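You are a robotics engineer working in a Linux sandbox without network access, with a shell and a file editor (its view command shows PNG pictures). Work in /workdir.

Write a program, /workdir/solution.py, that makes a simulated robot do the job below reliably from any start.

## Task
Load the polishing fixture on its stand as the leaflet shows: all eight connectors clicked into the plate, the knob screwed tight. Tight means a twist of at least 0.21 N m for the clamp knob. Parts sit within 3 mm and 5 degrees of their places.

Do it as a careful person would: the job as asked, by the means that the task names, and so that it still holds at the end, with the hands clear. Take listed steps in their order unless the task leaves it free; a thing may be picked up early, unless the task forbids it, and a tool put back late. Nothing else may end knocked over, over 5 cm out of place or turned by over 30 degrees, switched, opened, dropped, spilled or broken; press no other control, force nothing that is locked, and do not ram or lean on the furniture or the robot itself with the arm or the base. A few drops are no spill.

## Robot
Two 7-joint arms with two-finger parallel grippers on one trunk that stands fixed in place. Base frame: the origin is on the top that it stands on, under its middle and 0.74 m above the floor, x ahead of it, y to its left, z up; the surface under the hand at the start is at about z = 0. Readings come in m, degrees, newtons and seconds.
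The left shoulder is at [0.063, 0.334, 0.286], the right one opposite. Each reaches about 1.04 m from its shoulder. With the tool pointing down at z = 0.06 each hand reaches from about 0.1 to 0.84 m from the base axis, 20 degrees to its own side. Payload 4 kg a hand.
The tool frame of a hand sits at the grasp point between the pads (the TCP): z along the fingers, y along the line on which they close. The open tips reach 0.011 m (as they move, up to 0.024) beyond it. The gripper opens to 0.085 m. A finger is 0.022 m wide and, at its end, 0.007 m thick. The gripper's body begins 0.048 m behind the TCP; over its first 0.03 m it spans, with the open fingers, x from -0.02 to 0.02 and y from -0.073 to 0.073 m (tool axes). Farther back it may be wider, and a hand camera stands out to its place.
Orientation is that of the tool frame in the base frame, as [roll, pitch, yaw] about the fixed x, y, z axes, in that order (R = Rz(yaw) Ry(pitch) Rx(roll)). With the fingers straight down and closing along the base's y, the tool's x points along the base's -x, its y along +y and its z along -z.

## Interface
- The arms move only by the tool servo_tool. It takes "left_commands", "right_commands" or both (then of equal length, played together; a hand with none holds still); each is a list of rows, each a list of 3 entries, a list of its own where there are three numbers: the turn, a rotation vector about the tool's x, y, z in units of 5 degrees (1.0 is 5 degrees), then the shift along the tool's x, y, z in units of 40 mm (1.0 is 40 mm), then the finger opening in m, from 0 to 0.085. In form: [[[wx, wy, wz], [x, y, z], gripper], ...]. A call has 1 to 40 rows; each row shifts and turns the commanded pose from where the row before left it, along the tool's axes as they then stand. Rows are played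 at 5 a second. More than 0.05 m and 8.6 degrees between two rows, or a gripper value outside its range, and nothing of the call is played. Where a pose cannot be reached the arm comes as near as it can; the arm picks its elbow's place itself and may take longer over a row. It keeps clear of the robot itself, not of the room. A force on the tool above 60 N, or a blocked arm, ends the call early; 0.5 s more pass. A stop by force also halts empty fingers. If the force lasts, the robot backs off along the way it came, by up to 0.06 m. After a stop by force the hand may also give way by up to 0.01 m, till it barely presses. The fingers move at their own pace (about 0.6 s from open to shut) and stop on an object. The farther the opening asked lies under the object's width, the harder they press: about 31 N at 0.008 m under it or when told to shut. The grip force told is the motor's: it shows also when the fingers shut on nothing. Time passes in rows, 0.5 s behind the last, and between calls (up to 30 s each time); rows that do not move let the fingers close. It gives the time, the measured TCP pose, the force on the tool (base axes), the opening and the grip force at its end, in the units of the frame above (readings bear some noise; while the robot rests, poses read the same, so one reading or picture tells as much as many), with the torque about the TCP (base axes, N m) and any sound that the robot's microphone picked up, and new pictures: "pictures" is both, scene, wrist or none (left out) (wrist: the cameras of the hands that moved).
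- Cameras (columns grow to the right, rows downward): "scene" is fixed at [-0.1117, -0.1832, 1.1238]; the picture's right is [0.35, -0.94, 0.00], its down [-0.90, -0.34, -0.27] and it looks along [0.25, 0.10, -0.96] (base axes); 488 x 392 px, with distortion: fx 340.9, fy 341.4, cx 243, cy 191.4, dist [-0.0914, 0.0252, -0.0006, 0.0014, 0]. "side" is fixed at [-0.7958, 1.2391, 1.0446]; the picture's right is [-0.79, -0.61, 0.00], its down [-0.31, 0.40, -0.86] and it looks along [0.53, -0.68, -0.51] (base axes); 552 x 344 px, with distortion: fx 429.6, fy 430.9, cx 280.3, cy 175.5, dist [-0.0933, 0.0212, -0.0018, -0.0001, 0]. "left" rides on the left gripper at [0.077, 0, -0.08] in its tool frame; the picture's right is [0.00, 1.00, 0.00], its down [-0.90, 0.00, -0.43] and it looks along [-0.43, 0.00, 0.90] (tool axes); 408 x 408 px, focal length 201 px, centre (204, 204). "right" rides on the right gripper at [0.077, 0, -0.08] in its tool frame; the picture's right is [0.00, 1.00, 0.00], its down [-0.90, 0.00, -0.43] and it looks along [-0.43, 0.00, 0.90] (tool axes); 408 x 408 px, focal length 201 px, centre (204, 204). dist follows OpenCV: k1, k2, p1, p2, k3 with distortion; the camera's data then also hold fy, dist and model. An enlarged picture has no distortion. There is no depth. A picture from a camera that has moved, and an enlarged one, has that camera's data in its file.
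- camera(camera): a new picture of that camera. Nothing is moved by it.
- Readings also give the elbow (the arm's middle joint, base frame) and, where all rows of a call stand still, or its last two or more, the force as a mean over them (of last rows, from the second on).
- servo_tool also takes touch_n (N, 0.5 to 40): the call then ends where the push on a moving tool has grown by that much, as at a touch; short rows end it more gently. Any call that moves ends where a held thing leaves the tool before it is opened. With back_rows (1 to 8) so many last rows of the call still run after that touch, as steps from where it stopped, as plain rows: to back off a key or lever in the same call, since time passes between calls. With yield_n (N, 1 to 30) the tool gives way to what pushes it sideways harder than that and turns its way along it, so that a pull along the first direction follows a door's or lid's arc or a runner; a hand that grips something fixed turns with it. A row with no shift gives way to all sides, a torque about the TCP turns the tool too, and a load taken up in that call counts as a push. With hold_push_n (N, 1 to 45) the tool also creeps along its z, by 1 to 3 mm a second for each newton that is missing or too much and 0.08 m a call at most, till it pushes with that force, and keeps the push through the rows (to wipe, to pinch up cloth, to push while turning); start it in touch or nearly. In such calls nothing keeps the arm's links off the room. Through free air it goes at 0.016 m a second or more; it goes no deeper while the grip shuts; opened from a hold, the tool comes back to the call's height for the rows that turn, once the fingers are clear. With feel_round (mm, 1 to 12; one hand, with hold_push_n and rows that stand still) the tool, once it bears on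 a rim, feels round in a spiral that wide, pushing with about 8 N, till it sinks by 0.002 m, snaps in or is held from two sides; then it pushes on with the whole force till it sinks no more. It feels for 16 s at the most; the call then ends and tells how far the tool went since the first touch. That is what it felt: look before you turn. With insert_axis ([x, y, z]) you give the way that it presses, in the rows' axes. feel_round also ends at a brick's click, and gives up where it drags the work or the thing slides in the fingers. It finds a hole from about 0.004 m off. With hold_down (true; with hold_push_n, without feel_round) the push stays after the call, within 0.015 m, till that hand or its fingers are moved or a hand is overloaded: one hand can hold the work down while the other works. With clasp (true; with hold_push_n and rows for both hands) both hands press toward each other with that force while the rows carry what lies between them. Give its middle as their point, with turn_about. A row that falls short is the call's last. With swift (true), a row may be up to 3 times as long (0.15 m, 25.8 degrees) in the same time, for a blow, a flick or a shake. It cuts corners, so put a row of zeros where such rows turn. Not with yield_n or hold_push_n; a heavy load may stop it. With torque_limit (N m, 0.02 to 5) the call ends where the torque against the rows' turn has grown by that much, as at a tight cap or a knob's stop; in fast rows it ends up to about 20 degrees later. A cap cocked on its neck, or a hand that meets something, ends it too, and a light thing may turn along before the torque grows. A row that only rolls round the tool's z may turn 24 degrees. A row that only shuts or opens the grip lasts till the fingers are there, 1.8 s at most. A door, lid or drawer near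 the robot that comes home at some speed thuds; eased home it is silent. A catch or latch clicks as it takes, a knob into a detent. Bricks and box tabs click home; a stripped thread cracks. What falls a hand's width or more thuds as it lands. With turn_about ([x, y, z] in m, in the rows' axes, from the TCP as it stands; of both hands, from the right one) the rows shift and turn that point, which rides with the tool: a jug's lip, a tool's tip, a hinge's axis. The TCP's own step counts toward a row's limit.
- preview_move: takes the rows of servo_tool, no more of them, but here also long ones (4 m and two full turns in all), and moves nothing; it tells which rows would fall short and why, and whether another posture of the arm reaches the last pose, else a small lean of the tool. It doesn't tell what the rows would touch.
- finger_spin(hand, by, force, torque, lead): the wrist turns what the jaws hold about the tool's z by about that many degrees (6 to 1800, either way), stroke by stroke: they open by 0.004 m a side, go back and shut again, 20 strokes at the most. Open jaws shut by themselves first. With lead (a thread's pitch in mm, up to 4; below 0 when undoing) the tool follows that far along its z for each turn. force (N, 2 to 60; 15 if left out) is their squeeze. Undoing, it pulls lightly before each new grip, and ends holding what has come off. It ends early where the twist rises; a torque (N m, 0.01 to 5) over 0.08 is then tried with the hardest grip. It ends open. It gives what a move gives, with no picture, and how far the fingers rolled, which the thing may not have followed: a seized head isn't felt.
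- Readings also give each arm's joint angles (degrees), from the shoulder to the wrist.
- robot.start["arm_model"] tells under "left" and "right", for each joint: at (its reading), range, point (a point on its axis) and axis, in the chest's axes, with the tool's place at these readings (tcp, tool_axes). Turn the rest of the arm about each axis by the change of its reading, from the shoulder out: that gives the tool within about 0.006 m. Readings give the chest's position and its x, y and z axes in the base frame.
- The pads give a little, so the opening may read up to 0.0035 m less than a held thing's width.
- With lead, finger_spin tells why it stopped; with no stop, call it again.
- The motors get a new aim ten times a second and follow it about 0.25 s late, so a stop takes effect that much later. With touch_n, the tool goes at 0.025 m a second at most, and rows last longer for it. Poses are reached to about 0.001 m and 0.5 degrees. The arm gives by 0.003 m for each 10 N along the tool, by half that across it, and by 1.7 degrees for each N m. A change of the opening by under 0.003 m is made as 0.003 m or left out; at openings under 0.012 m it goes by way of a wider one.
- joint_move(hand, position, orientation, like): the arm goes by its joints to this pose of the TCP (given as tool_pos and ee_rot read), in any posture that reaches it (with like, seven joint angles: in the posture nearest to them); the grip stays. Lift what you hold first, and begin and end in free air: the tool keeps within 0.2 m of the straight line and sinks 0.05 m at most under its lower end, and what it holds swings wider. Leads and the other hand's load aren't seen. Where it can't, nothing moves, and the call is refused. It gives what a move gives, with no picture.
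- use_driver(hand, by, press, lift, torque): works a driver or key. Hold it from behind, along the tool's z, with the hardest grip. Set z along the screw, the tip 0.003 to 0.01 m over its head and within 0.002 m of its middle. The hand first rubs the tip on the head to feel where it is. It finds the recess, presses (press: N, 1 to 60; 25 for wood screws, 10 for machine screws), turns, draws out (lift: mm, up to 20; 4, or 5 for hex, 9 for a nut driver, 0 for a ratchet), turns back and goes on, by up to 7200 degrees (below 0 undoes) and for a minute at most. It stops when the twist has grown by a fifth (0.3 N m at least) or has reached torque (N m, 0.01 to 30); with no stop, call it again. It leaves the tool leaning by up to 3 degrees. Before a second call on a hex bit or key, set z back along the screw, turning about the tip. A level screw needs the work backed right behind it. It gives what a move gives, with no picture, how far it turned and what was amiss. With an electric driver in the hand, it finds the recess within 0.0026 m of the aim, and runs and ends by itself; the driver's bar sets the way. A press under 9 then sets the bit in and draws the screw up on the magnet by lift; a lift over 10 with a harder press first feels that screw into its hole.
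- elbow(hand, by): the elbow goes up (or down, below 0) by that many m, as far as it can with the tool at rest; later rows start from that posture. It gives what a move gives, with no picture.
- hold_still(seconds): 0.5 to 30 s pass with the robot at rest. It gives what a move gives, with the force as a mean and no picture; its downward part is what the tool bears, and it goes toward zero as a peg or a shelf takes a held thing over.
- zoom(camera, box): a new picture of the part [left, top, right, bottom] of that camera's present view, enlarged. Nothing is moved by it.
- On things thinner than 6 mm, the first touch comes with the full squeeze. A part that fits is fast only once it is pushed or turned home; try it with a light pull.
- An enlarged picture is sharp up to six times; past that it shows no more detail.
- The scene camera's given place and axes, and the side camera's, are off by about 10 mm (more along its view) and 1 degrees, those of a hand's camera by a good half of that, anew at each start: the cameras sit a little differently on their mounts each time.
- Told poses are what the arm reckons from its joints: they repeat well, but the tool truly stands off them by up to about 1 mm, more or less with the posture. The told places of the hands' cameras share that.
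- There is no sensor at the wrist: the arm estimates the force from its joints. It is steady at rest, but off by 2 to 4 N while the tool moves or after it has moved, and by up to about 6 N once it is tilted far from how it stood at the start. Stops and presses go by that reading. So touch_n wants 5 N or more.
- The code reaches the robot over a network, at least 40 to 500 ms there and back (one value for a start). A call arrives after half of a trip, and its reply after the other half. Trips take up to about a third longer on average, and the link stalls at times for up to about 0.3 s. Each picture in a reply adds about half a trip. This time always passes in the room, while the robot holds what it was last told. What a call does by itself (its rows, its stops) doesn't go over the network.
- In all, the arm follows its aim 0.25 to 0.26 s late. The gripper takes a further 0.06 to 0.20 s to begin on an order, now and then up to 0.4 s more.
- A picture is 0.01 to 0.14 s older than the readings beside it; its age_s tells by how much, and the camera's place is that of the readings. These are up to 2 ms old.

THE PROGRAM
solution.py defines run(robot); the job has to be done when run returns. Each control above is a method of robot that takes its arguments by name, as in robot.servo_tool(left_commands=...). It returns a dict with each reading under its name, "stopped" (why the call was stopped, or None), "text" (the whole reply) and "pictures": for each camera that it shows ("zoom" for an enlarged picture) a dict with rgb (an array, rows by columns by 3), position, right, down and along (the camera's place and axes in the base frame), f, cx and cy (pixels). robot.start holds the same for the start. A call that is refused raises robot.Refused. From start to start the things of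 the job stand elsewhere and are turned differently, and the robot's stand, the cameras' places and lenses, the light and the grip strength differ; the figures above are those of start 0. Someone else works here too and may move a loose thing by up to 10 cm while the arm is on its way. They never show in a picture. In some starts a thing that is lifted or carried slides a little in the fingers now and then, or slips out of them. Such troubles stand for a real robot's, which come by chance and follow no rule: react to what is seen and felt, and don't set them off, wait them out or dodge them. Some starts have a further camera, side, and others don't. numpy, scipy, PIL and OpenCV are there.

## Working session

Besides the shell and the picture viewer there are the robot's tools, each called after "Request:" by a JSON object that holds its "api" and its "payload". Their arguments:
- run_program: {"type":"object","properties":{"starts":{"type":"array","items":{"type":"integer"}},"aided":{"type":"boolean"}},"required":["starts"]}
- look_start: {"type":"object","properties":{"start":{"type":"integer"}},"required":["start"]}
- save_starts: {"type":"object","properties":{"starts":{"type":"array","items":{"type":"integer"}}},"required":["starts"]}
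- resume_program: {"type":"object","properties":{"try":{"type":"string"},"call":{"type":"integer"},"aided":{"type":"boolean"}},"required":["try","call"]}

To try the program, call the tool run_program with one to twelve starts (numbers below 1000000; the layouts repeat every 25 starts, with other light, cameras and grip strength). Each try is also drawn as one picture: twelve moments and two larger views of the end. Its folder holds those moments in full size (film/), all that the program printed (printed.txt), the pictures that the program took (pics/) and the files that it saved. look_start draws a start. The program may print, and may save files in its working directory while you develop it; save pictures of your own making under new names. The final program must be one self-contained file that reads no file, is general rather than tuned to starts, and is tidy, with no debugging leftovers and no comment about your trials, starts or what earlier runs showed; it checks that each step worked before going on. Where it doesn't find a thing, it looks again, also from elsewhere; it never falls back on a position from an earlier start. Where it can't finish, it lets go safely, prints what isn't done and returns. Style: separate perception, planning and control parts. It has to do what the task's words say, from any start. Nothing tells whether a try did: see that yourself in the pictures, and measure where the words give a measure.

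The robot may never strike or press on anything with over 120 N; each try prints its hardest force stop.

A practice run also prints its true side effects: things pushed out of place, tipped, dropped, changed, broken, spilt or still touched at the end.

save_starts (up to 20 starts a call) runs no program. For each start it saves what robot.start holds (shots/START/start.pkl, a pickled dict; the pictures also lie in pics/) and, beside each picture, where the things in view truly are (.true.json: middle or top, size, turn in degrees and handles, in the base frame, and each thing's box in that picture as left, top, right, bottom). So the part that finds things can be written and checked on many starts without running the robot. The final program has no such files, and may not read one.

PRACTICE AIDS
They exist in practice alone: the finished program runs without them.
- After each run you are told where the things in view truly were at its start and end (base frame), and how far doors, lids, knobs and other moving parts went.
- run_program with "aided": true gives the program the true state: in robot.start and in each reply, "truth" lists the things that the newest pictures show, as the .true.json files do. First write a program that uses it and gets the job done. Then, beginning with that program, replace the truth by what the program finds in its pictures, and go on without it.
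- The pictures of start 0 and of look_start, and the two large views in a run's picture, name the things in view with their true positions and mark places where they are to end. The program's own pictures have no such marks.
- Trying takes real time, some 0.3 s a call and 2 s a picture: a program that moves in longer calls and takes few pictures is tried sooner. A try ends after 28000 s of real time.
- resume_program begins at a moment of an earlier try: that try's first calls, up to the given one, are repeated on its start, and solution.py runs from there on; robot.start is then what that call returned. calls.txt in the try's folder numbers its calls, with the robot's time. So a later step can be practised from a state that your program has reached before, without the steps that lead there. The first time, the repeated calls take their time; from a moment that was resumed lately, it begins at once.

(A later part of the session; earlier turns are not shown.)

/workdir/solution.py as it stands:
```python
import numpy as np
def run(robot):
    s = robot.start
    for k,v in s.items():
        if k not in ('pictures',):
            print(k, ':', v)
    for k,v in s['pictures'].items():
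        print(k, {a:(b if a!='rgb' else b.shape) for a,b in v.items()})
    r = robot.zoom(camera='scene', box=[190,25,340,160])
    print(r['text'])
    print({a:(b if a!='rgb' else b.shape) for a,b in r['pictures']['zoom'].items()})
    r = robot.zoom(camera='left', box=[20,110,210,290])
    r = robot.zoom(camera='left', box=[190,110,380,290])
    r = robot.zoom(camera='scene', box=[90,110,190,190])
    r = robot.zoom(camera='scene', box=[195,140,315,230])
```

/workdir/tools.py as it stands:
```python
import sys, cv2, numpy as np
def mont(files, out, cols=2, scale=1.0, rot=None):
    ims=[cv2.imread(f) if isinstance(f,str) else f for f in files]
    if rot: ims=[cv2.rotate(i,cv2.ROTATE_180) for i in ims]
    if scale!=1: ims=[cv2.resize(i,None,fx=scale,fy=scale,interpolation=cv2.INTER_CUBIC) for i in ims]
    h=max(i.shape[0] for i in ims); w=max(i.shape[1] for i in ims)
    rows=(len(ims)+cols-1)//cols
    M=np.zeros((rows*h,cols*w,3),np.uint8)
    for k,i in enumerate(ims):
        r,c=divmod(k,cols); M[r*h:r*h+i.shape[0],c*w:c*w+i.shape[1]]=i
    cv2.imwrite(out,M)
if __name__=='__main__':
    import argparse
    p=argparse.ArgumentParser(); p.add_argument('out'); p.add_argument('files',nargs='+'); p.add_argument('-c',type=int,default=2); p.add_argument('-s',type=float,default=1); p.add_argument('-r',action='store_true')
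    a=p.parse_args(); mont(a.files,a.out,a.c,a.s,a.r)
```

View /workdir/v/a.png

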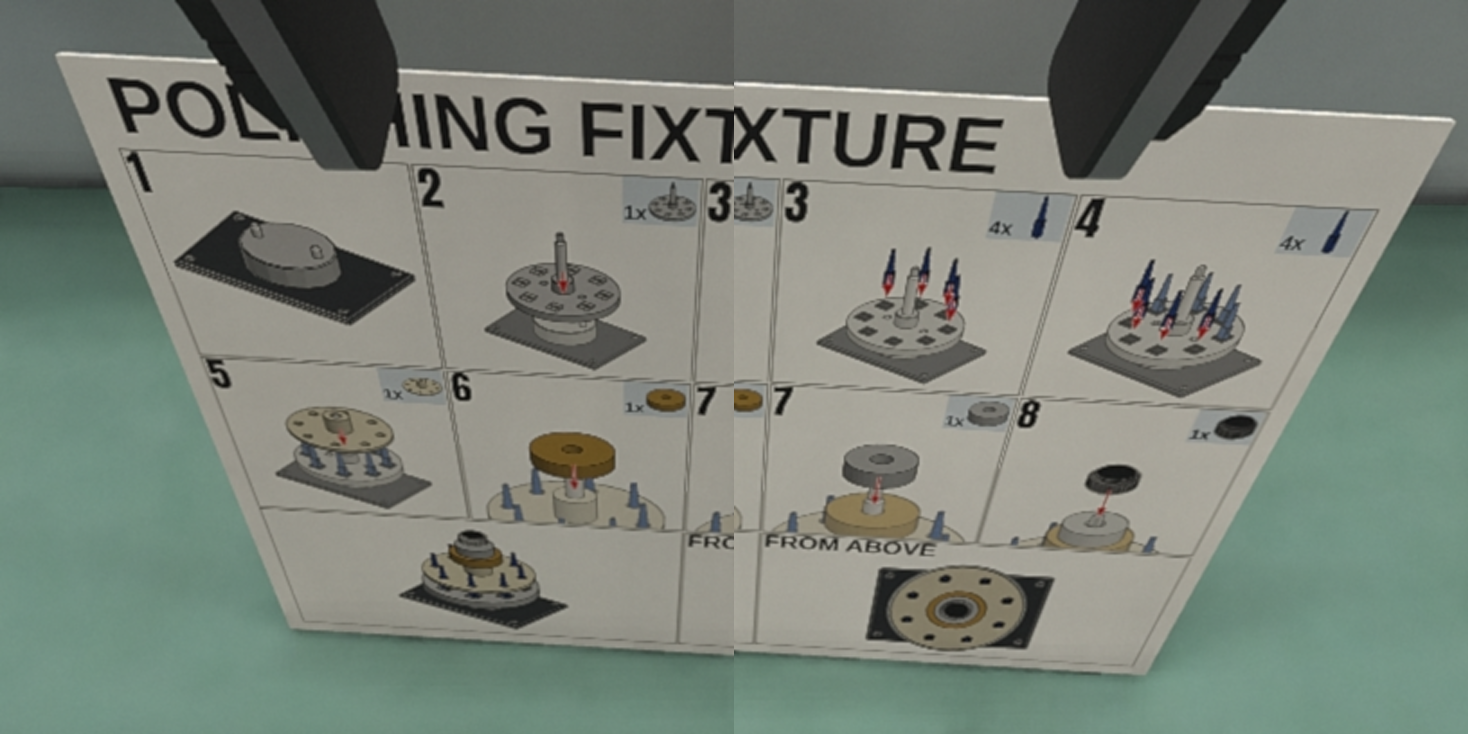

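View /workdir/v/b.png

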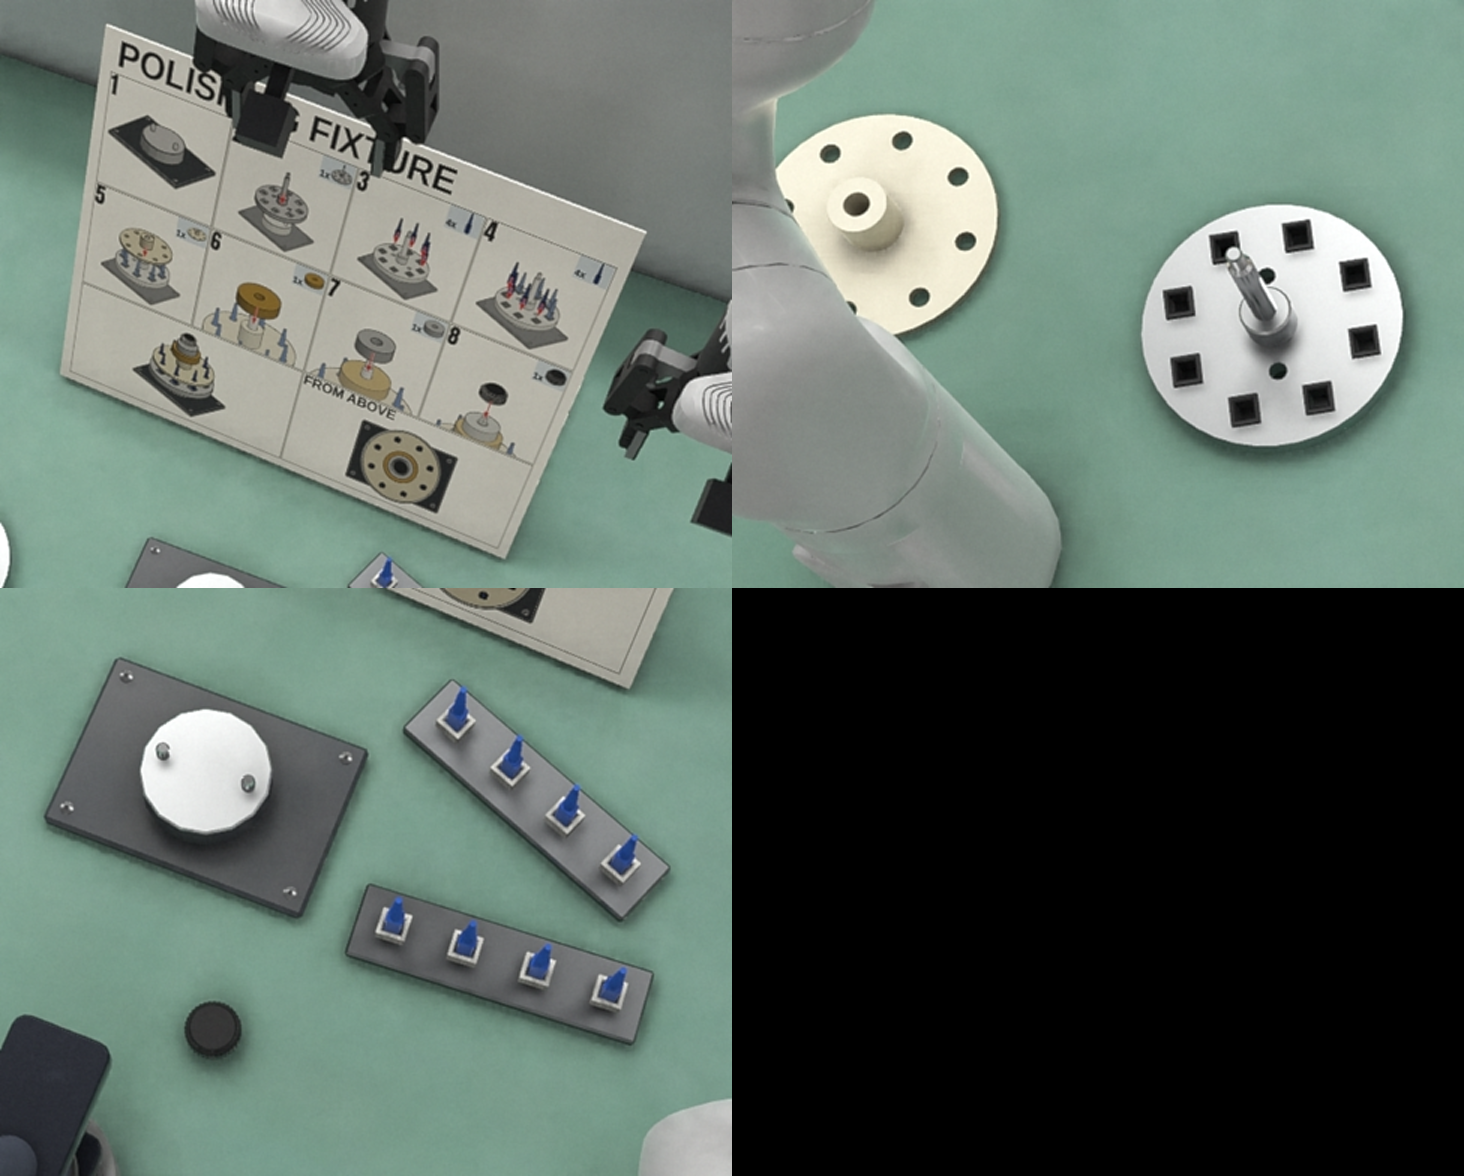

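```bash
cd /workdir; python3 - <<'EOF'
import pickle, json, cv2, numpy as np
from tools import mont
ims=[]
for s in range(20):
    d=pickle.load(open(f'shots/{s}/start.pkl','rb'))
    im=cv2.cvtColor(d['pictures']['scene']['rgb'],cv2.COLOR_RGB2BGR).copy()
    cv2.putText(im,str(s),(5,25),0,0.9,(0,0,255),2)
    ims.append(im)
    t=json.load(open(f'shots/{s}/pics/000_scene.true.json'))['things']
    print(s, list(d['pictures']), d['left_tool_pos'], d['right_tool_pos'], d['left_ee_rot'], d['right_ee_rot'], d['chest position'], d['pictures']['scene']['position'], d['pictures']['scene']['f'],d['pictures']['scene']['rgb'].shape, d['pictures']['left']['f'],d['pictures']['left']['rgb'].shape)
    print('    ', '; '.join(f"{x['name'].replace('connector','c').replace('ring weight','r').replace('polishing ','')} {x['centre'][0]:.3f},{x['centre'][1]:.3f},{x['yaw']:.0f}" for x in t if x['name']!='cured connector'))
mont(ims[:9],'v/a.png',3); mont(ims[9:20],'v/b.png',4)
EOF
```

```text
0 ['scene', 'right', 'left', 'side'] [0.4604, 0.0041, 0.376] [0.3512, -0.2965, 0.3462] [-180.0, 0.1, -179.9] [-180.0, 0.0, 180.0] [0.0001, -0.0001, 0.2859] [-0.1117 -0.1832  1.1238] 340.9 (392, 488, 3) 201.3 (408, 408, 3)
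     plate 0.221,0.239,32; boot guide 0.197,0.452,-12; large r 0.296,-0.411,-36; small r 0.011,-0.189,-132; clamp knob 0.121,-0.059,-91; leaflet 0.509,-0.003,-93; far c holder 0.318,-0.179,-112; near c holder 0.217,-0.194,-86
1 ['scene', 'right', 'left', 'side'] [0.3585, 0.1144, 0.3553] [0.4984, -0.2171, 0.2814] [-180.0, 0.0, -180.0] [180.0, 0.1, 179.9] [0.0001, -0.0002, 0.286] [-0.2238 -0.182   1.4365] 485.5 (392, 488, 3) 201.3 (408, 408, 3)
     plate 0.119,0.171,111; boot guide 0.324,0.430,37; large r 0.483,-0.337,-121; small r 0.315,-0.250,28; clamp knob 0.349,0.291,-122; leaflet 0.475,0.031,-92; far c holder 0.218,-0.242,-110
2 ['scene', 'right', 'left', 'side'] [0.452, -0.0837, 0.2882] [0.4153, -0.4696, 0.3579] [-179.9, 0.0, -180.0] [-180.0, 0.0, 180.0] [-0.0002, 0.0, 0.2859] [0.0072 0.004  1.1083] 354.6 (392, 488, 3) 201.3 (408, 408, 3)
     plate 0.054,-0.143,136; boot guide -0.168,-0.096,-99; large r 0.371,-0.517,156; small r 0.652,-0.332,144; clamp knob 0.358,-0.218,-92; leaflet 0.461,-0.048,-37; far c holder 0.424,-0.399,-19; near c holder 0.242,-0.391,-25
3 ['scene', 'right', 'left', 'side'] [0.4513, 0.0885, 0.3183] [0.4664, -0.2794, 0.2886] [-180.0, 0.0, -180.0] [-180.0, 0.0, -180.0] [0.0002, 0.0, 0.2858] [ 0.2558 -0.0719  1.1716] 399.5 (392, 488, 3) 201.3 (408, 408, 3)
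     plate 0.213,0.188,156; boot guide 0.264,0.451,110; large r 0.281,-0.431,53; small r 0.486,-0.260,-78; clamp knob 0.339,0.158,-15; leaflet 0.492,0.058,-88; far c holder 0.326,-0.189,-88; near c holder 0.166,-0.113,-86
4 ['scene', 'right', 'left', 'side'] [0.4124, 0.203, 0.3516] [0.4256, -0.1752, 0.3395] [-180.0, 0.0, -180.0] [179.9, 0.1, -180.0] [0.0001, 0.0, 0.2856] [-0.0604 -0.1707  1.1434] 368.4 (392, 488, 3) 201.3 (408, 408, 3)
     plate 0.022,0.171,-97; boot guide 0.282,0.462,66; large r 0.193,-0.336,32; small r 0.312,-0.123,96; clamp knob 0.218,0.197,152; leaflet 0.481,-0.004,-84; far c holder 0.214,-0.153,-70
5 ['scene', 'right', 'left', 'side'] [0.4575, -0.0405, 0.3768] [0.4425, -0.5098, 0.2992] [180.0, -0.1, -180.0] [180.0, 0.0, 179.9] [-0.0001, -0.0002, 0.2857] [-0.0584 -0.0178  1.0614] 468.6 (392, 488, 3) 201.3 (408, 408, 3)
     plate 0.138,-0.019,-171; boot guide 0.160,0.175,-107; large r 0.410,-0.450,6; small r 0.317,-0.557,171; clamp knob 0.250,0.058,-143; leaflet 0.483,-0.132,-101; far c holder 0.280,-0.406,-99; near c holder 0.164,-0.389,-105
6 ['scene', 'right', 'left', 'side'] [0.4411, 0.1301, 0.2949] [0.3985, -0.2291, 0.3778] [180.0, 0.0, -180.0] [180.0, 0.0, -180.0] [0.0, -0.0001, 0.2859] [-0.0066 -0.1935  1.083 ] 413.0 (392, 488, 3) 201.3 (408, 408, 3)
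     plate 0.130,0.156,132; boot guide 0.246,0.357,-15; large r 0.208,-0.377,-161; small r 0.363,-0.374,-147; clamp knob 0.361,0.319,71; leaflet 0.501,-0.012,-79; far c holder 0.239,-0.193,-84
7 ['scene', 'right', 'left', 'side'] [0.5413, -0.0429, 0.2959] [0.4195, -0.4656, 0.3308] [180.0, 0.0, 180.0] [180.0, 0.0, -179.8] [0.0, 0.0, 0.2858] [0.0389 0.0653 1.1475] 384.3 (392, 488, 3) 201.3 (408, 408, 3)
     plate 0.243,0.027,-50; boot guide 0.358,0.270,83; large r 0.214,-0.611,75; small r 0.422,-0.524,133; clamp knob 0.442,0.014,85; leaflet 0.462,-0.242,-92; far c holder 0.300,-0.438,-75; near c holder 0.162,-0.377,-79
8 ['scene', 'right', 'left', 'side'] [0.4375, 0.1428, 0.3179] [0.4716, -0.271, 0.3427] [179.9, 0.1, -179.8] [-180.0, 0.1, 179.9] [0.0002, -0.0001, 0.2858] [ 0.1503 -0.0999  1.1433] 360.0 (392, 488, 3) 201.3 (408, 408, 3)
     plate 0.226,0.262,19; boot guide 0.221,0.451,-124; large r 0.180,-0.367,-35; small r 0.202,-0.273,-104; clamp knob 0.343,0.092,58; leaflet 0.494,0.073,-91; far c holder 0.296,-0.139,-76
9 ['scene', 'right', 'left', 'side'] [0.536, 0.0904, 0.2965] [0.47, -0.2744, 0.2919] [180.0, 0.0, -180.0] [-179.9, 0.2, 179.9] [-0.0, -0.0, 0.2857] [-0.0428  0.0491  1.0801] 353.1 (392, 488, 3) 201.3 (408, 408, 3)
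     plate 0.134,0.160,169; boot guide 0.200,0.346,-107; large r 0.293,-0.432,73; small r 0.390,-0.367,52; clamp knob 0.474,0.192,-5; leaflet 0.491,-0.064,-89; far c holder 0.340,-0.184,-81; near c holder 0.185,-0.207,-117
10 ['scene', 'right', 'left', 'side'] [0.5407, -0.0522, 0.2895] [0.3966, -0.5828, 0.316] [180.0, 0.0, -180.0] [-180.0, 0.0, 180.0] [-0.0001, 0.0, 0.2857] [-0.1223  0.0154  1.1512] 433.4 (392, 488, 3) 201.3 (408, 408, 3)
     plate 0.253,0.100,54; boot guide 0.464,0.261,-41; large r 0.221,-0.520,-100; small r 0.310,-0.533,-156; clamp knob 0.362,-0.074,102; leaflet 0.505,-0.159,-87; far c holder 0.351,-0.314,-95; leaflet 0.876,-0.180,90
11 ['scene', 'right', 'left', 'side'] [0.358, 0.1157, 0.3598] [0.4052, -0.2171, 0.3514] [180.0, 0.0, -179.9] [180.0, 0.0, -180.0] [0.0001, -0.0002, 0.2859] [-0.1191 -0.1031  1.1237] 397.8 (392, 488, 3) 201.3 (408, 408, 3)
     plate 0.183,0.195,92; boot guide 0.231,0.401,153; large r 0.302,-0.396,-81; small r 0.047,-0.129,-53; clamp knob 0.366,0.227,-37; leaflet 0.523,-0.080,-89; far c holder 0.335,-0.180,-69; near c holder 0.217,-0.187,-85
12 ['scene', 'right', 'left', 'side'] [0.5361, 0.0883, 0.3059] [0.3588, -0.2873, 0.356] [180.0, 0.0, -180.0] [-180.0, 0.1, 180.0] [0.0001, -0.0, 0.2857] [-0.0894 -0.2539  1.0969] 380.7 (392, 488, 3) 201.3 (408, 408, 3)
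     plate 0.157,0.157,98; boot guide 0.289,0.404,-150; large r 0.146,-0.430,-143; small r 0.089,-0.182,-167; clamp knob 0.375,0.077,122; leaflet 0.524,-0.051,-91; far c holder 0.346,-0.233,-99; near c holder 0.225,-0.219,-88
13 ['scene', 'right', 'left', 'side'] [0.3951, 0.235, 0.326] [0.3633, -0.0971, 0.3596] [-180.0, 0.0, 180.0] [-180.0, 0.2, 180.0] [0.0001, -0.0001, 0.2858] [-0.1694  0.2209  1.1043] 434.3 (392, 488, 3) 201.3 (408, 408, 3)
     plate 0.250,0.318,-74; boot guide 0.218,0.553,153; large r -0.012,-0.237,-80; small r 0.256,-0.223,103; clamp knob 0.073,0.127,36; leaflet 0.462,0.047,-91; far c holder 0.281,-0.093,-57; near c holder 0.113,-0.009,-73
14 ['scene', 'right', 'left', 'side'] [0.5432, -0.0227, 0.3088] [0.4305, -0.4561, 0.2793] [-180.0, 0.1, 180.0] [-180.0, 0.0, 180.0] [-0.0001, 0.0, 0.2859] [ 0.3786 -0.0277  1.4184] 485.5 (392, 488, 3) 201.3 (408, 408, 3)
     plate 0.114,-0.095,20; boot guide -0.092,-0.213,67; large r 0.421,-0.588,-149; small r 0.486,-0.322,-137; clamp knob 0.290,-0.137,-178; far c holder 0.441,-0.397,-54; leaflet 0.382,0.017,-40; near c holder 0.325,-0.463,-66
15 ['scene', 'right', 'left', 'side'] [0.443, 0.1247, 0.2894] [0.4108, -0.206, 0.3526] [180.0, 0.0, 180.0] [-180.0, 0.0, 180.0] [-0.0002, -0.0, 0.2861] [-0.1246  0.0525  1.0556] 479.8 (392, 488, 3) 201.3 (408, 408, 3)
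     plate 0.197,0.170,-122; boot guide 0.289,0.389,157; large r 0.414,-0.348,-102; small r 0.385,-0.200,-176; clamp knob 0.497,0.268,-43; leaflet 0.533,-0.077,-87; far c holder 0.296,-0.192,-84; near c holder 0.180,-0.237,-98
16 ['scene', 'right', 'left', 'side'] [0.5426, -0.0299, 0.2949] [0.3776, -0.5498, 0.3086] [180.0, 0.0, -180.0] [-180.0, 0.0, 179.9] [-0.0001, 0.0001, 0.2857] [-0.0174 -0.0417  1.0578] 351.5 (392, 488, 3) 201.3 (408, 408, 3)
     plate 0.220,-0.031,-36; boot guide 0.124,0.193,-99; large r 0.061,-0.485,95; small r 0.394,-0.484,-115; clamp knob 0.403,0.050,79; leaflet 0.511,-0.196,-91; near c holder 0.204,-0.431,-74; far c holder 0.334,-0.339,-99
17 ['scene', 'right', 'left', 'side'] [0.4206, 0.1855, 0.3121] [0.4223, -0.1822, 0.3438] [-180.0, 0.0, 180.0] [-180.0, 0.0, -180.0] [0.0, -0.0, 0.2858] [-0.1047  0.0882  1.2243] 462.4 (392, 488, 3) 201.3 (408, 408, 3)
     plate 0.243,0.269,-97; boot guide 0.304,0.492,-157; large r 0.171,-0.406,-25; small r 0.015,-0.215,178; clamp knob 0.302,0.136,5; leaflet 0.481,0.100,-86; far c holder 0.305,-0.108,-93
18 ['scene', 'right', 'left', 'side'] [0.4541, -0.0707, 0.3752] [0.3686, -0.493, 0.3501] [180.0, 0.0, -180.0] [180.0, -0.1, 180.0] [-0.0001, 0.0001, 0.286] [-0.1483  0.0765  1.1229] 383.7 (392, 488, 3) 201.3 (408, 408, 3)
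     plate 0.119,0.104,86; boot guide 0.356,0.302,-56; large r 0.288,-0.469,99; small r 0.434,-0.338,-29; clamp knob 0.371,0.132,177; leaflet 0.517,-0.065,-89; far c holder 0.263,-0.291,-98; near c holder 0.179,-0.326,-89
19 ['scene', 'right', 'left', 'side'] [0.4573, 0.0494, 0.3809] [0.3635, -0.2816, 0.357] [-180.0, 0.0, 180.0] [-180.0, 0.0, 180.0] [0.0, 0.0001, 0.2858] [-0.1223  0.0981  1.093 ] 410.2 (392, 488, 3) 201.3 (408, 408, 3)
     plate 0.150,0.182,-150; boot guide 0.210,0.400,-35; large r 0.161,-0.386,179; small r 0.098,-0.221,142; clamp knob 0.288,0.136,-24; leaflet 0.472,-0.007,-89; far c holder 0.328,-0.190,-94; near c holder 0.205,-0.188,-76
```

View /workdir/v/a.png

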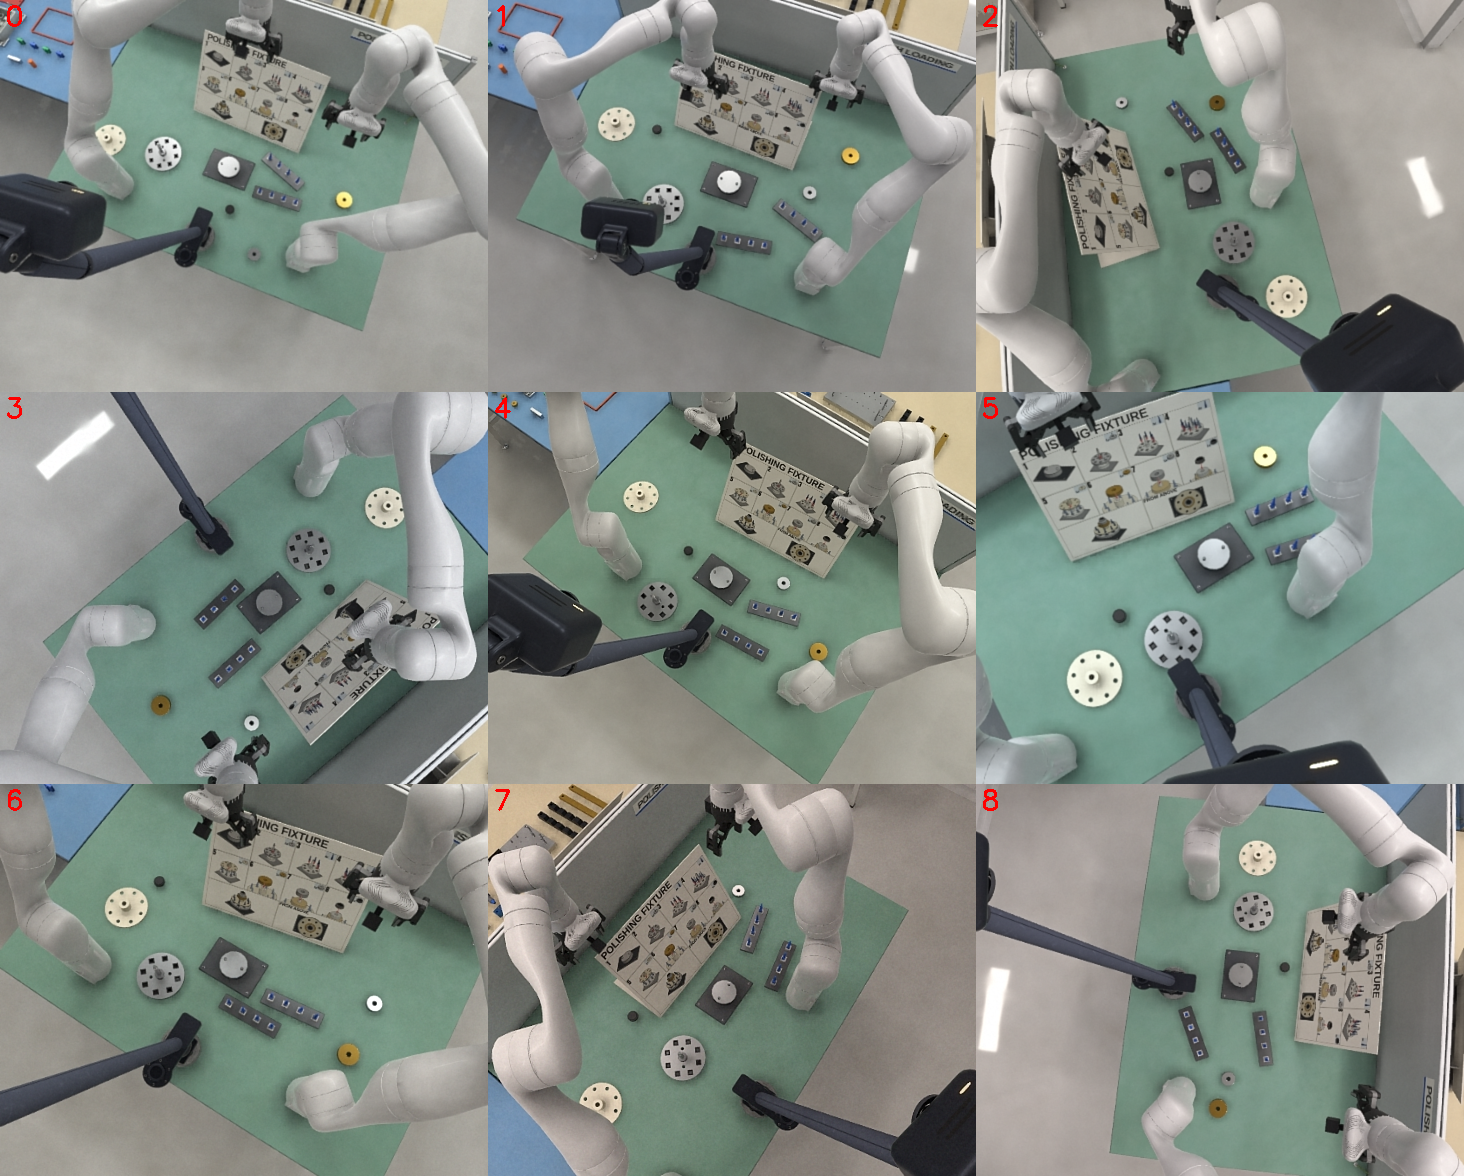

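View /workdir/v/b.png

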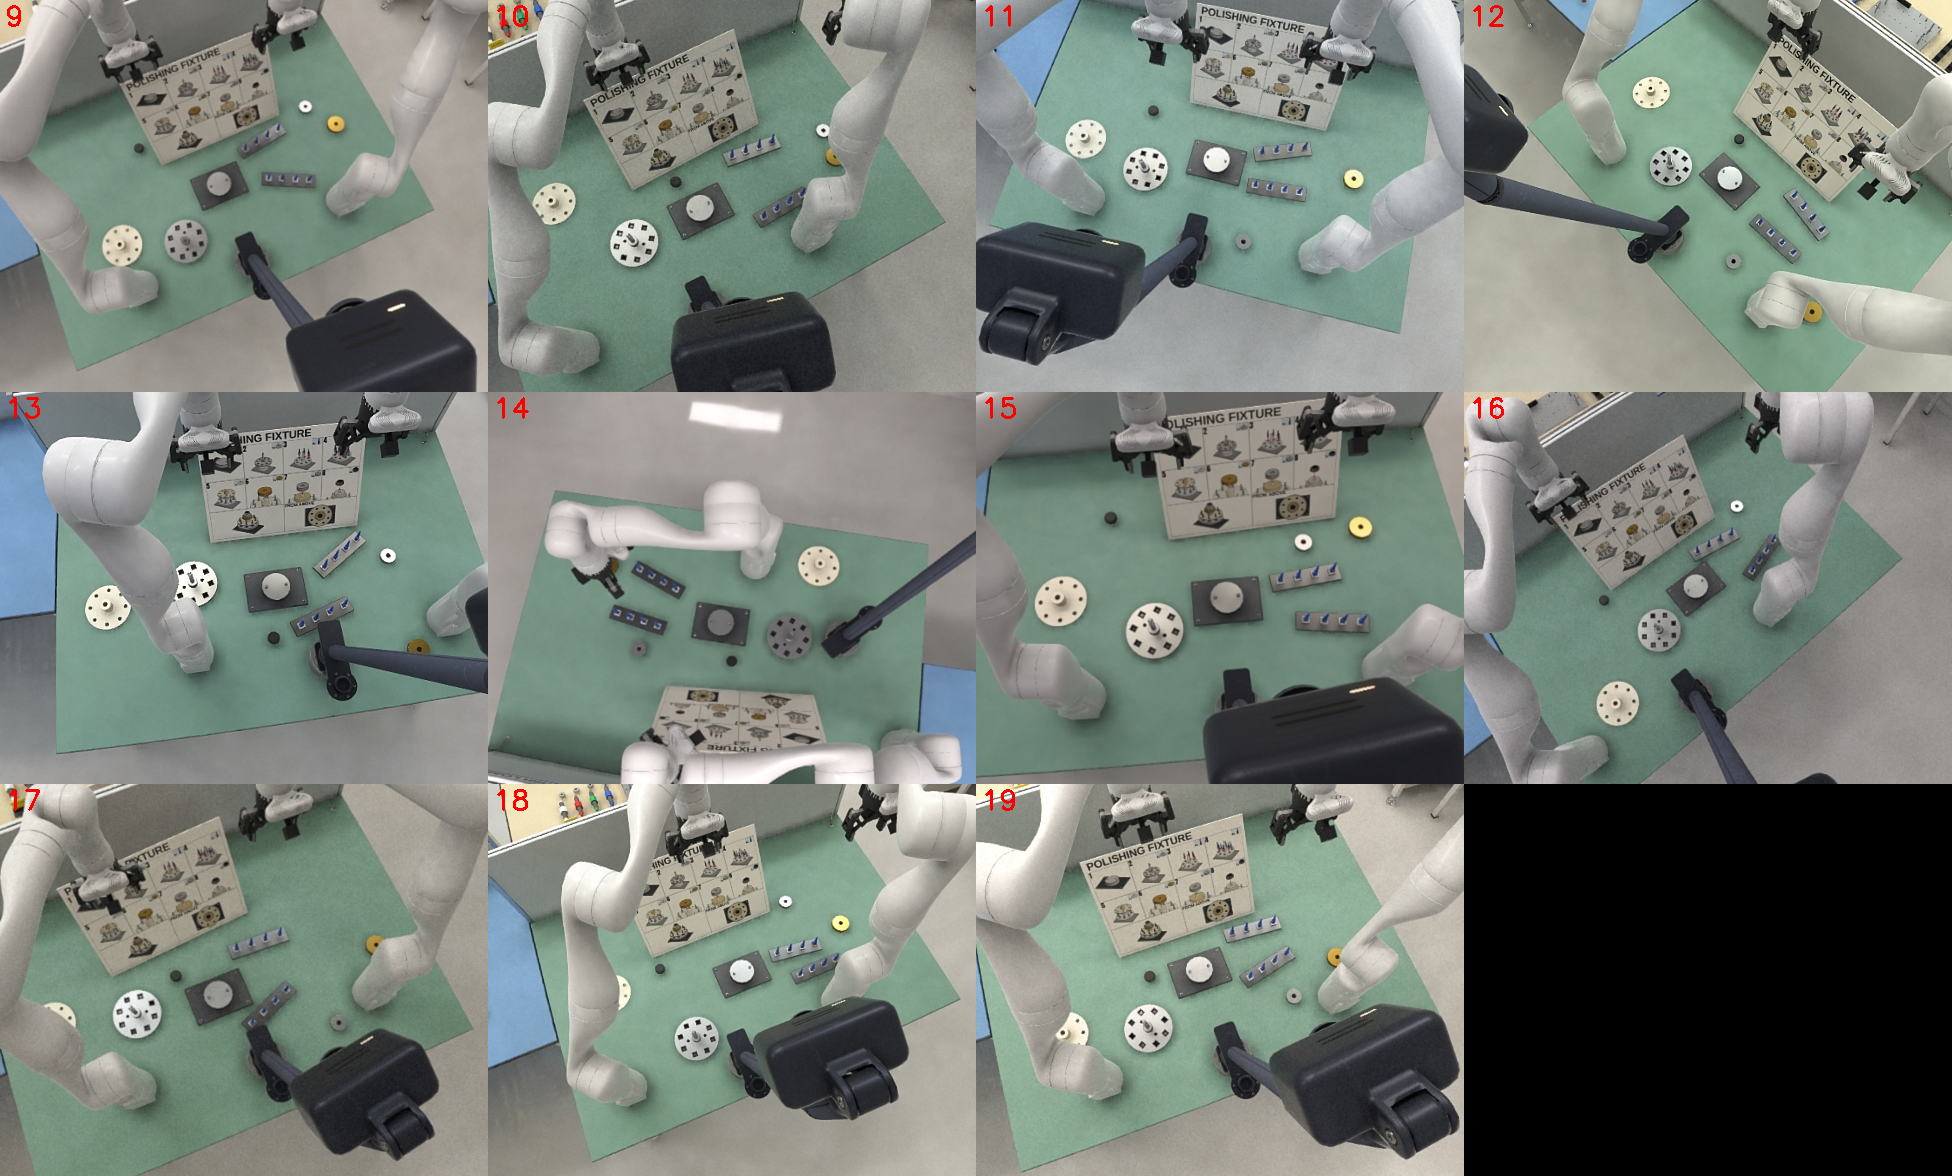

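```bash
cd /workdir; cat > base0.py <<'EOF'
import numpy as np, cv2, pickle, time
from scipy.spatial.transform import Rotation as Rot
def Rdown(yaw):
    """tool pointing down; yaw (deg) = direction of tool x (camera side) in base"""
    c,s=np.cos(np.radians(yaw)),np.sin(np.radians(yaw))
    return np.array([[c,s,0],[s,-c,0],[0,0,-1.0]])
class Arm:
    def __init__(s,robot,side):
        s.robot=robot; s.side=side; s.upd(robot.start); s.grip=min(0.085,s.gap)
    def upd(s,r):
        s.r=r; s.p=np.array(r[s.side+'_tool_pos']); s.R=Rot.from_euler('xyz',r[s.side+'_ee_rot'],degrees=True).as_matrix()
        s.gap=r[s.side+'_finger_gap']; s.f=np.array(r[s.side+'_force']); s.q=np.array(r[s.side+'_joint angles'])
    def rows(s,wps,step=0.04,ang=8.0,grip=None):
        p,R=s.p,s.R; out=[]
        g=s.grip if grip is None else grip
        for (p1,R1) in wps:
            p1=np.array(p1,float); R1=R if R1 is None else R1
            w=Rot.from_matrix(R.T@R1).as_rotvec()
            n=max(1,int(np.ceil(max(np.linalg.norm(p1-p)/step,np.degrees(np.linalg.norm(w))/ang))))
            d=(p1-p)/n; dR=Rot.from_rotvec(w/n).as_matrix()
            for i in range(n):
                out.append([list(map(float,np.degrees(w/n)/5)),list(map(float,R.T@d/0.04)),float(g)]); R=R@dR
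            p=p1
        return out
    def play(s,rows,**k):
        for i in range(0,len(rows),40):
            r=s.robot.servo_tool(**{s.side+'_commands':rows[i:i+40]},**k); s.upd(r)
            if r['stopped']: print('STOPPED',r['stopped']); break
        s.grip=rows[-1][2]
        return r
    def go(s,p,R=None,step=0.04,ang=8.0,grip=None,**k):
        r=s.play(s.rows([(p,R)],step,ang,grip),**k)
        return r
    def err(s,p,R):
        return np.round((s.p-np.array(p))*1000,1), np.round(np.degrees(Rot.from_matrix(s.R@R.T).as_rotvec()),2)
    def setgrip(s,g,n=1):
        return s.play([[[0,0,0],[0,0,0],float(g)]]*n)
def project(c,P):
    d=np.atleast_2d(P)-c['position']
    z=d@c['along']
    return np.stack([c['cx']+c['f']*(d@c['right'])/z, c['cy']+c['f']*(d@c['down'])/z],-1)
def campic(arm):
    p=arm.p+arm.R@np.array([0.077,0,-0.08]); 
    return dict(position=p,right=arm.R@[0,1,0],down=arm.R@[-0.9026,0,-0.4305],along=arm.R@[-0.4305,0,0.9026],f=201.3,cx=204,cy=204)
def zoom_at(arm,P,rad):
    c=campic(arm); u=project(c,P)[0]; z=(np.array(P)-c['position'])@c['along']
    h=max(34,min(204,1.1*c['f']*rad/z))
    u=np.clip(u,h,408-h)
    return arm.robot.zoom(camera=arm.side,box=[int(u[0]-h),int(u[1]-h),int(u[0]+h),int(u[1]+h)])
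EOF
cat > exp.py <<'EOF'
def run(robot):
    L=Arm(robot,'left'); Rr=Arm(robot,'right')
    # leaflet panels
    for box in ([205,165,285,245],[125,165,205,245],[55,165,135,245],[205,130,285,210],[150,130,220,200],[85,130,155,200],[195,105,285,195],[95,105,185,195]):
        robot.zoom(camera='left',box=box)
    p=[0.30,0.239,0.36]; R=Rdown(180)
    r=L.go(p,R); print(r['text']); print(L.err(p,R))
    p=[0.27,0.239,0.16]; R=Rdown(180)
    r=L.go(p,R); print(L.err(p,R),r['t'])
    robot.camera(camera='left')
    zoom_at(L,[0.221,0.239,0.01],0.08)
    zoom_at(L,[0.221,0.239,0.07],0.02)
    zoom_at(L,[0.221-0.045,0.239,0.01],0.02)
    p=[0.221,0.239,0.16]; R=Rdown(130)
    r=L.go(p,R); print(L.err(p,R),r['t'])
    r=L.go(p,R); print(L.err(p,R),r['t'])
    zoom_at(L,[0.221,0.239,0.03],0.08)
    zoom_at(L,[0.221,0.239,0.07],0.02)
    p=[0.27,-0.19,0.34]; R=Rdown(180)
    r=Rr.go(p,R); print(Rr.err(p,R),r['t'])
    p=[0.216,-0.173,0.10]; R=Rdown(184)
    r=Rr.go(p,R); print(Rr.err(p,R),r['t'])
    robot.camera(camera='right')
    zoom_at(Rr,[0.216,-0.173,0.035],0.035)
    zoom_at(Rr,[0.216,-0.173,0.02],0.01)
    zoom_at(Rr,[0.326,-0.16,0.035],0.035)
    print(r['text'])
EOF
cat base0.py exp.py > solution.py
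```

```text
(no output)
```

Request:
{"api": "run_program", "payload": {"starts": [0]}}

```text
start 0: the program ran to its end; ended at 15 s after 24 calls; force stops 0; side effects: none; picture: runs/003_start0/film.png
truly, at the start (base frame, m): polishing plate middle [0.221, 0.239, 0.047], turned 32.0 degrees; boot guide middle [0.197, 0.452, 0.015], turned -12.0 degrees; large ring weight middle [0.296, -0.411, 0.007], turned -36.0 degrees; small ring weight middle [0.011, -0.189, 0.007], turned -132.0 degrees; cured connector middle [0.213, -0.131, 0.036], turned -86.0 degrees; cured connector middle [0.216, -0.173, 0.036], turned -86.0 degrees; cured connector middle [0.219, -0.215, 0.036], turned -86.0 degrees; cured connector middle [0.221, -0.257, 0.036], turned -86.0 degrees; cured connector middle [0.341, -0.121, 0.036], turned -112.0 degrees; cured connector middle [0.326, -0.16, 0.036], turned -112.0 degrees; cured connector middle [0.31, -0.199, 0.036], turned -112.0 degrees; cured connector middle [0.295, -0.238, 0.036], turned -112.0 degrees; clamp knob middle [0.121, -0.059, 0.009], turned -91.0 degrees; leaflet middle [0.509, -0.003, 0.133], turned -93.0 degrees; far connector holder middle [0.318, -0.179, 0.009], turned -112.0 degrees; near connector holder middle [0.217, -0.194, 0.009], turned -86.0 degrees
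truly, at the end (base frame, m): polishing plate middle [0.221, 0.239, 0.047], turned 32.0 degrees; boot guide middle [0.197, 0.452, 0.015], turned -12.0 degrees; large ring weight middle [0.296, -0.411, 0.007], turned -36.0 degrees; small ring weight middle [0.011, -0.189, 0.007], turned -132.0 degrees; cured connector middle [0.213, -0.131, 0.036], turned -86.0 degrees; cured connector middle [0.216, -0.173, 0.036], turned -86.0 degrees; cured connector middle [0.219, -0.215, 0.036], turned -86.0 degrees; cured connector middle [0.221, -0.257, 0.036], turned -86.0 degrees; cured connector middle [0.341, -0.121, 0.036], turned -112.0 degrees; cured connector middle [0.326, -0.16, 0.036], turned -112.0 degrees; cured connector middle [0.31, -0.199, 0.036], turned -112.0 degrees; cured connector middle [0.295, -0.238, 0.036], turned -112.0 degrees; clamp knob middle [0.121, -0.059, 0.009], turned -91.0 degrees; near connector holder middle [0.217, -0.194, 0.009], turned -86.0 degrees; far connector holder middle [0.318, -0.179, 0.009], turned -112.0 degrees; leaflet middle [0.509, -0.003, 0.133], turned -93.0 degrees
t: 3.0
left_tool_pos: [0.2996, 0.2387, 0.3597]
left_ee_rot: [-179.9, 0.1, -179.9]
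left_force: [0.5, -1.6, 1.6]
left_torque: [0.16, 0.12, 0.05]
left_finger_gap: 0.0851
left_finger_force: 0.1
left_joint angles: [14.6, -7.7, -4.9, 103.8, -0.7, 83.7, 160.5]
left_elbow: [0.0061, 0.35, 0.7031]
right_tool_pos: [0.3512, -0.2965, 0.3461]
right_ee_rot: [-180.0, 0.0, 180.0]
right_force: [0.1, -0.3, 0.0]
right_torque: [0.05, 0.02, 0.01]
right_finger_gap: 0.0851
right_finger_force: 0.0
right_joint angles: [110.5, -32.6, 65.3, 103.1, 29.3, 91.6, 131.8]
right_elbow: [0.146, -0.5349, 0.643]
left joints allow a turn about the tool's z of: [10.0, -340.0]
chest position: [0.0001, -0.0001, 0.2859]
chest axes: [[1.0, 0.0001, 0.0], [-0.0001, 1.0, 0.0], [0.0, 0.0, 1.0]]
(array([-0.4, -0.3, -0.3]), array([-0.1, -0.1,  0.1]))
(array([0.1, 0.8, 0.1]), array([-0.,  0.,  0.])) 4.7
(array([-0.2,  0.3, -0.1]), array([ 0. , -0. , -0.2])) 10.0
(array([ 0. ,  0.1, -0.1]), array([ 0.08,  0.06, -0.  ])) 10.7
(array([-0.5, -0.6, -0.5]), array([-0.1, -0.1, -0. ])) 12.4
(array([0.4, 1. , 0.2]), array([-0.21,  0.19,  0.  ])) 14.8
t: 14.8
left_tool_pos: [0.2213, 0.2381, 0.1597]
left_ee_rot: [180.0, 0.0, 130.0]
left_force: [-0.4, 0.5, 0.9]
left_torque: [-0.07, -0.08, 0.07]
left_finger_gap: 0.0851
left_finger_force: 0.1
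left_joint angles: [-45.7, 33.6, -104.4, 140.3, 40.0, 56.4, 143.8]
left_elbow: [0.209, 0.503, 0.64]
right_tool_pos: [0.2164, -0.172, 0.1002]
right_ee_rot: [-179.8, -0.2, -176.0]
right_force: [1.2, 1.3, -0.3]
right_torque: [-0.09, 0.07, 0.14]
right_finger_gap: 0.0851
right_finger_force: 0.1
right_joint angles: [173.7, -21.2, 121.5, 144.2, 37.8, 30.1, 99.7]
right_elbow: [0.208, -0.3312, 0.6801]
right joints allow a turn about the tool's z of: [280.0, -130.0]
chest position: [0.0001, -0.0001, 0.2859]
chest axes: [[1.0, 0.0, 0.0], [0.0, 1.0, 0.0], [0.0, 0.0, 1.0]]
```

```bash
cd /workdir; P=runs/003_start0/pics; ls $P/*.png | tr '\n' ' '; python3 tools.py v/a.png $P/00[1-8]_zoom.png -c 4 -s 1.1 -r; python3 tools.py v/b.png $(ls $P/0[12]*.png) -c 4 -s 1.15
```

```text
runs/003_start0/pics/000_left.png runs/003_start0/pics/000_right.png runs/003_start0/pics/000_scene.png runs/003_start0/pics/000_side.png runs/003_start0/pics/001_zoom.png runs/003_start0/pics/002_zoom.png runs/003_start0/pics/003_zoom.png runs/003_start0/pics/004_zoom.png runs/003_start0/pics/005_zoom.png runs/003_start0/pics/006_zoom.png runs/003_start0/pics/007_zoom.png runs/003_start0/pics/008_zoom.png runs/003_start0/pics/011_left.png runs/003_start0/pics/012_zoom.png runs/003_start0/pics/013_zoom.png runs/003_start0/pics/014_zoom.png runs/003_start0/pics/018_zoom.png runs/003_start0/pics/019_zoom.png runs/003_start0/pics/022_right.png runs/003_start0/pics/023_zoom.png runs/003_start0/pics/024_zoom.png runs/003_start0/pics/026_zoom.png 
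```

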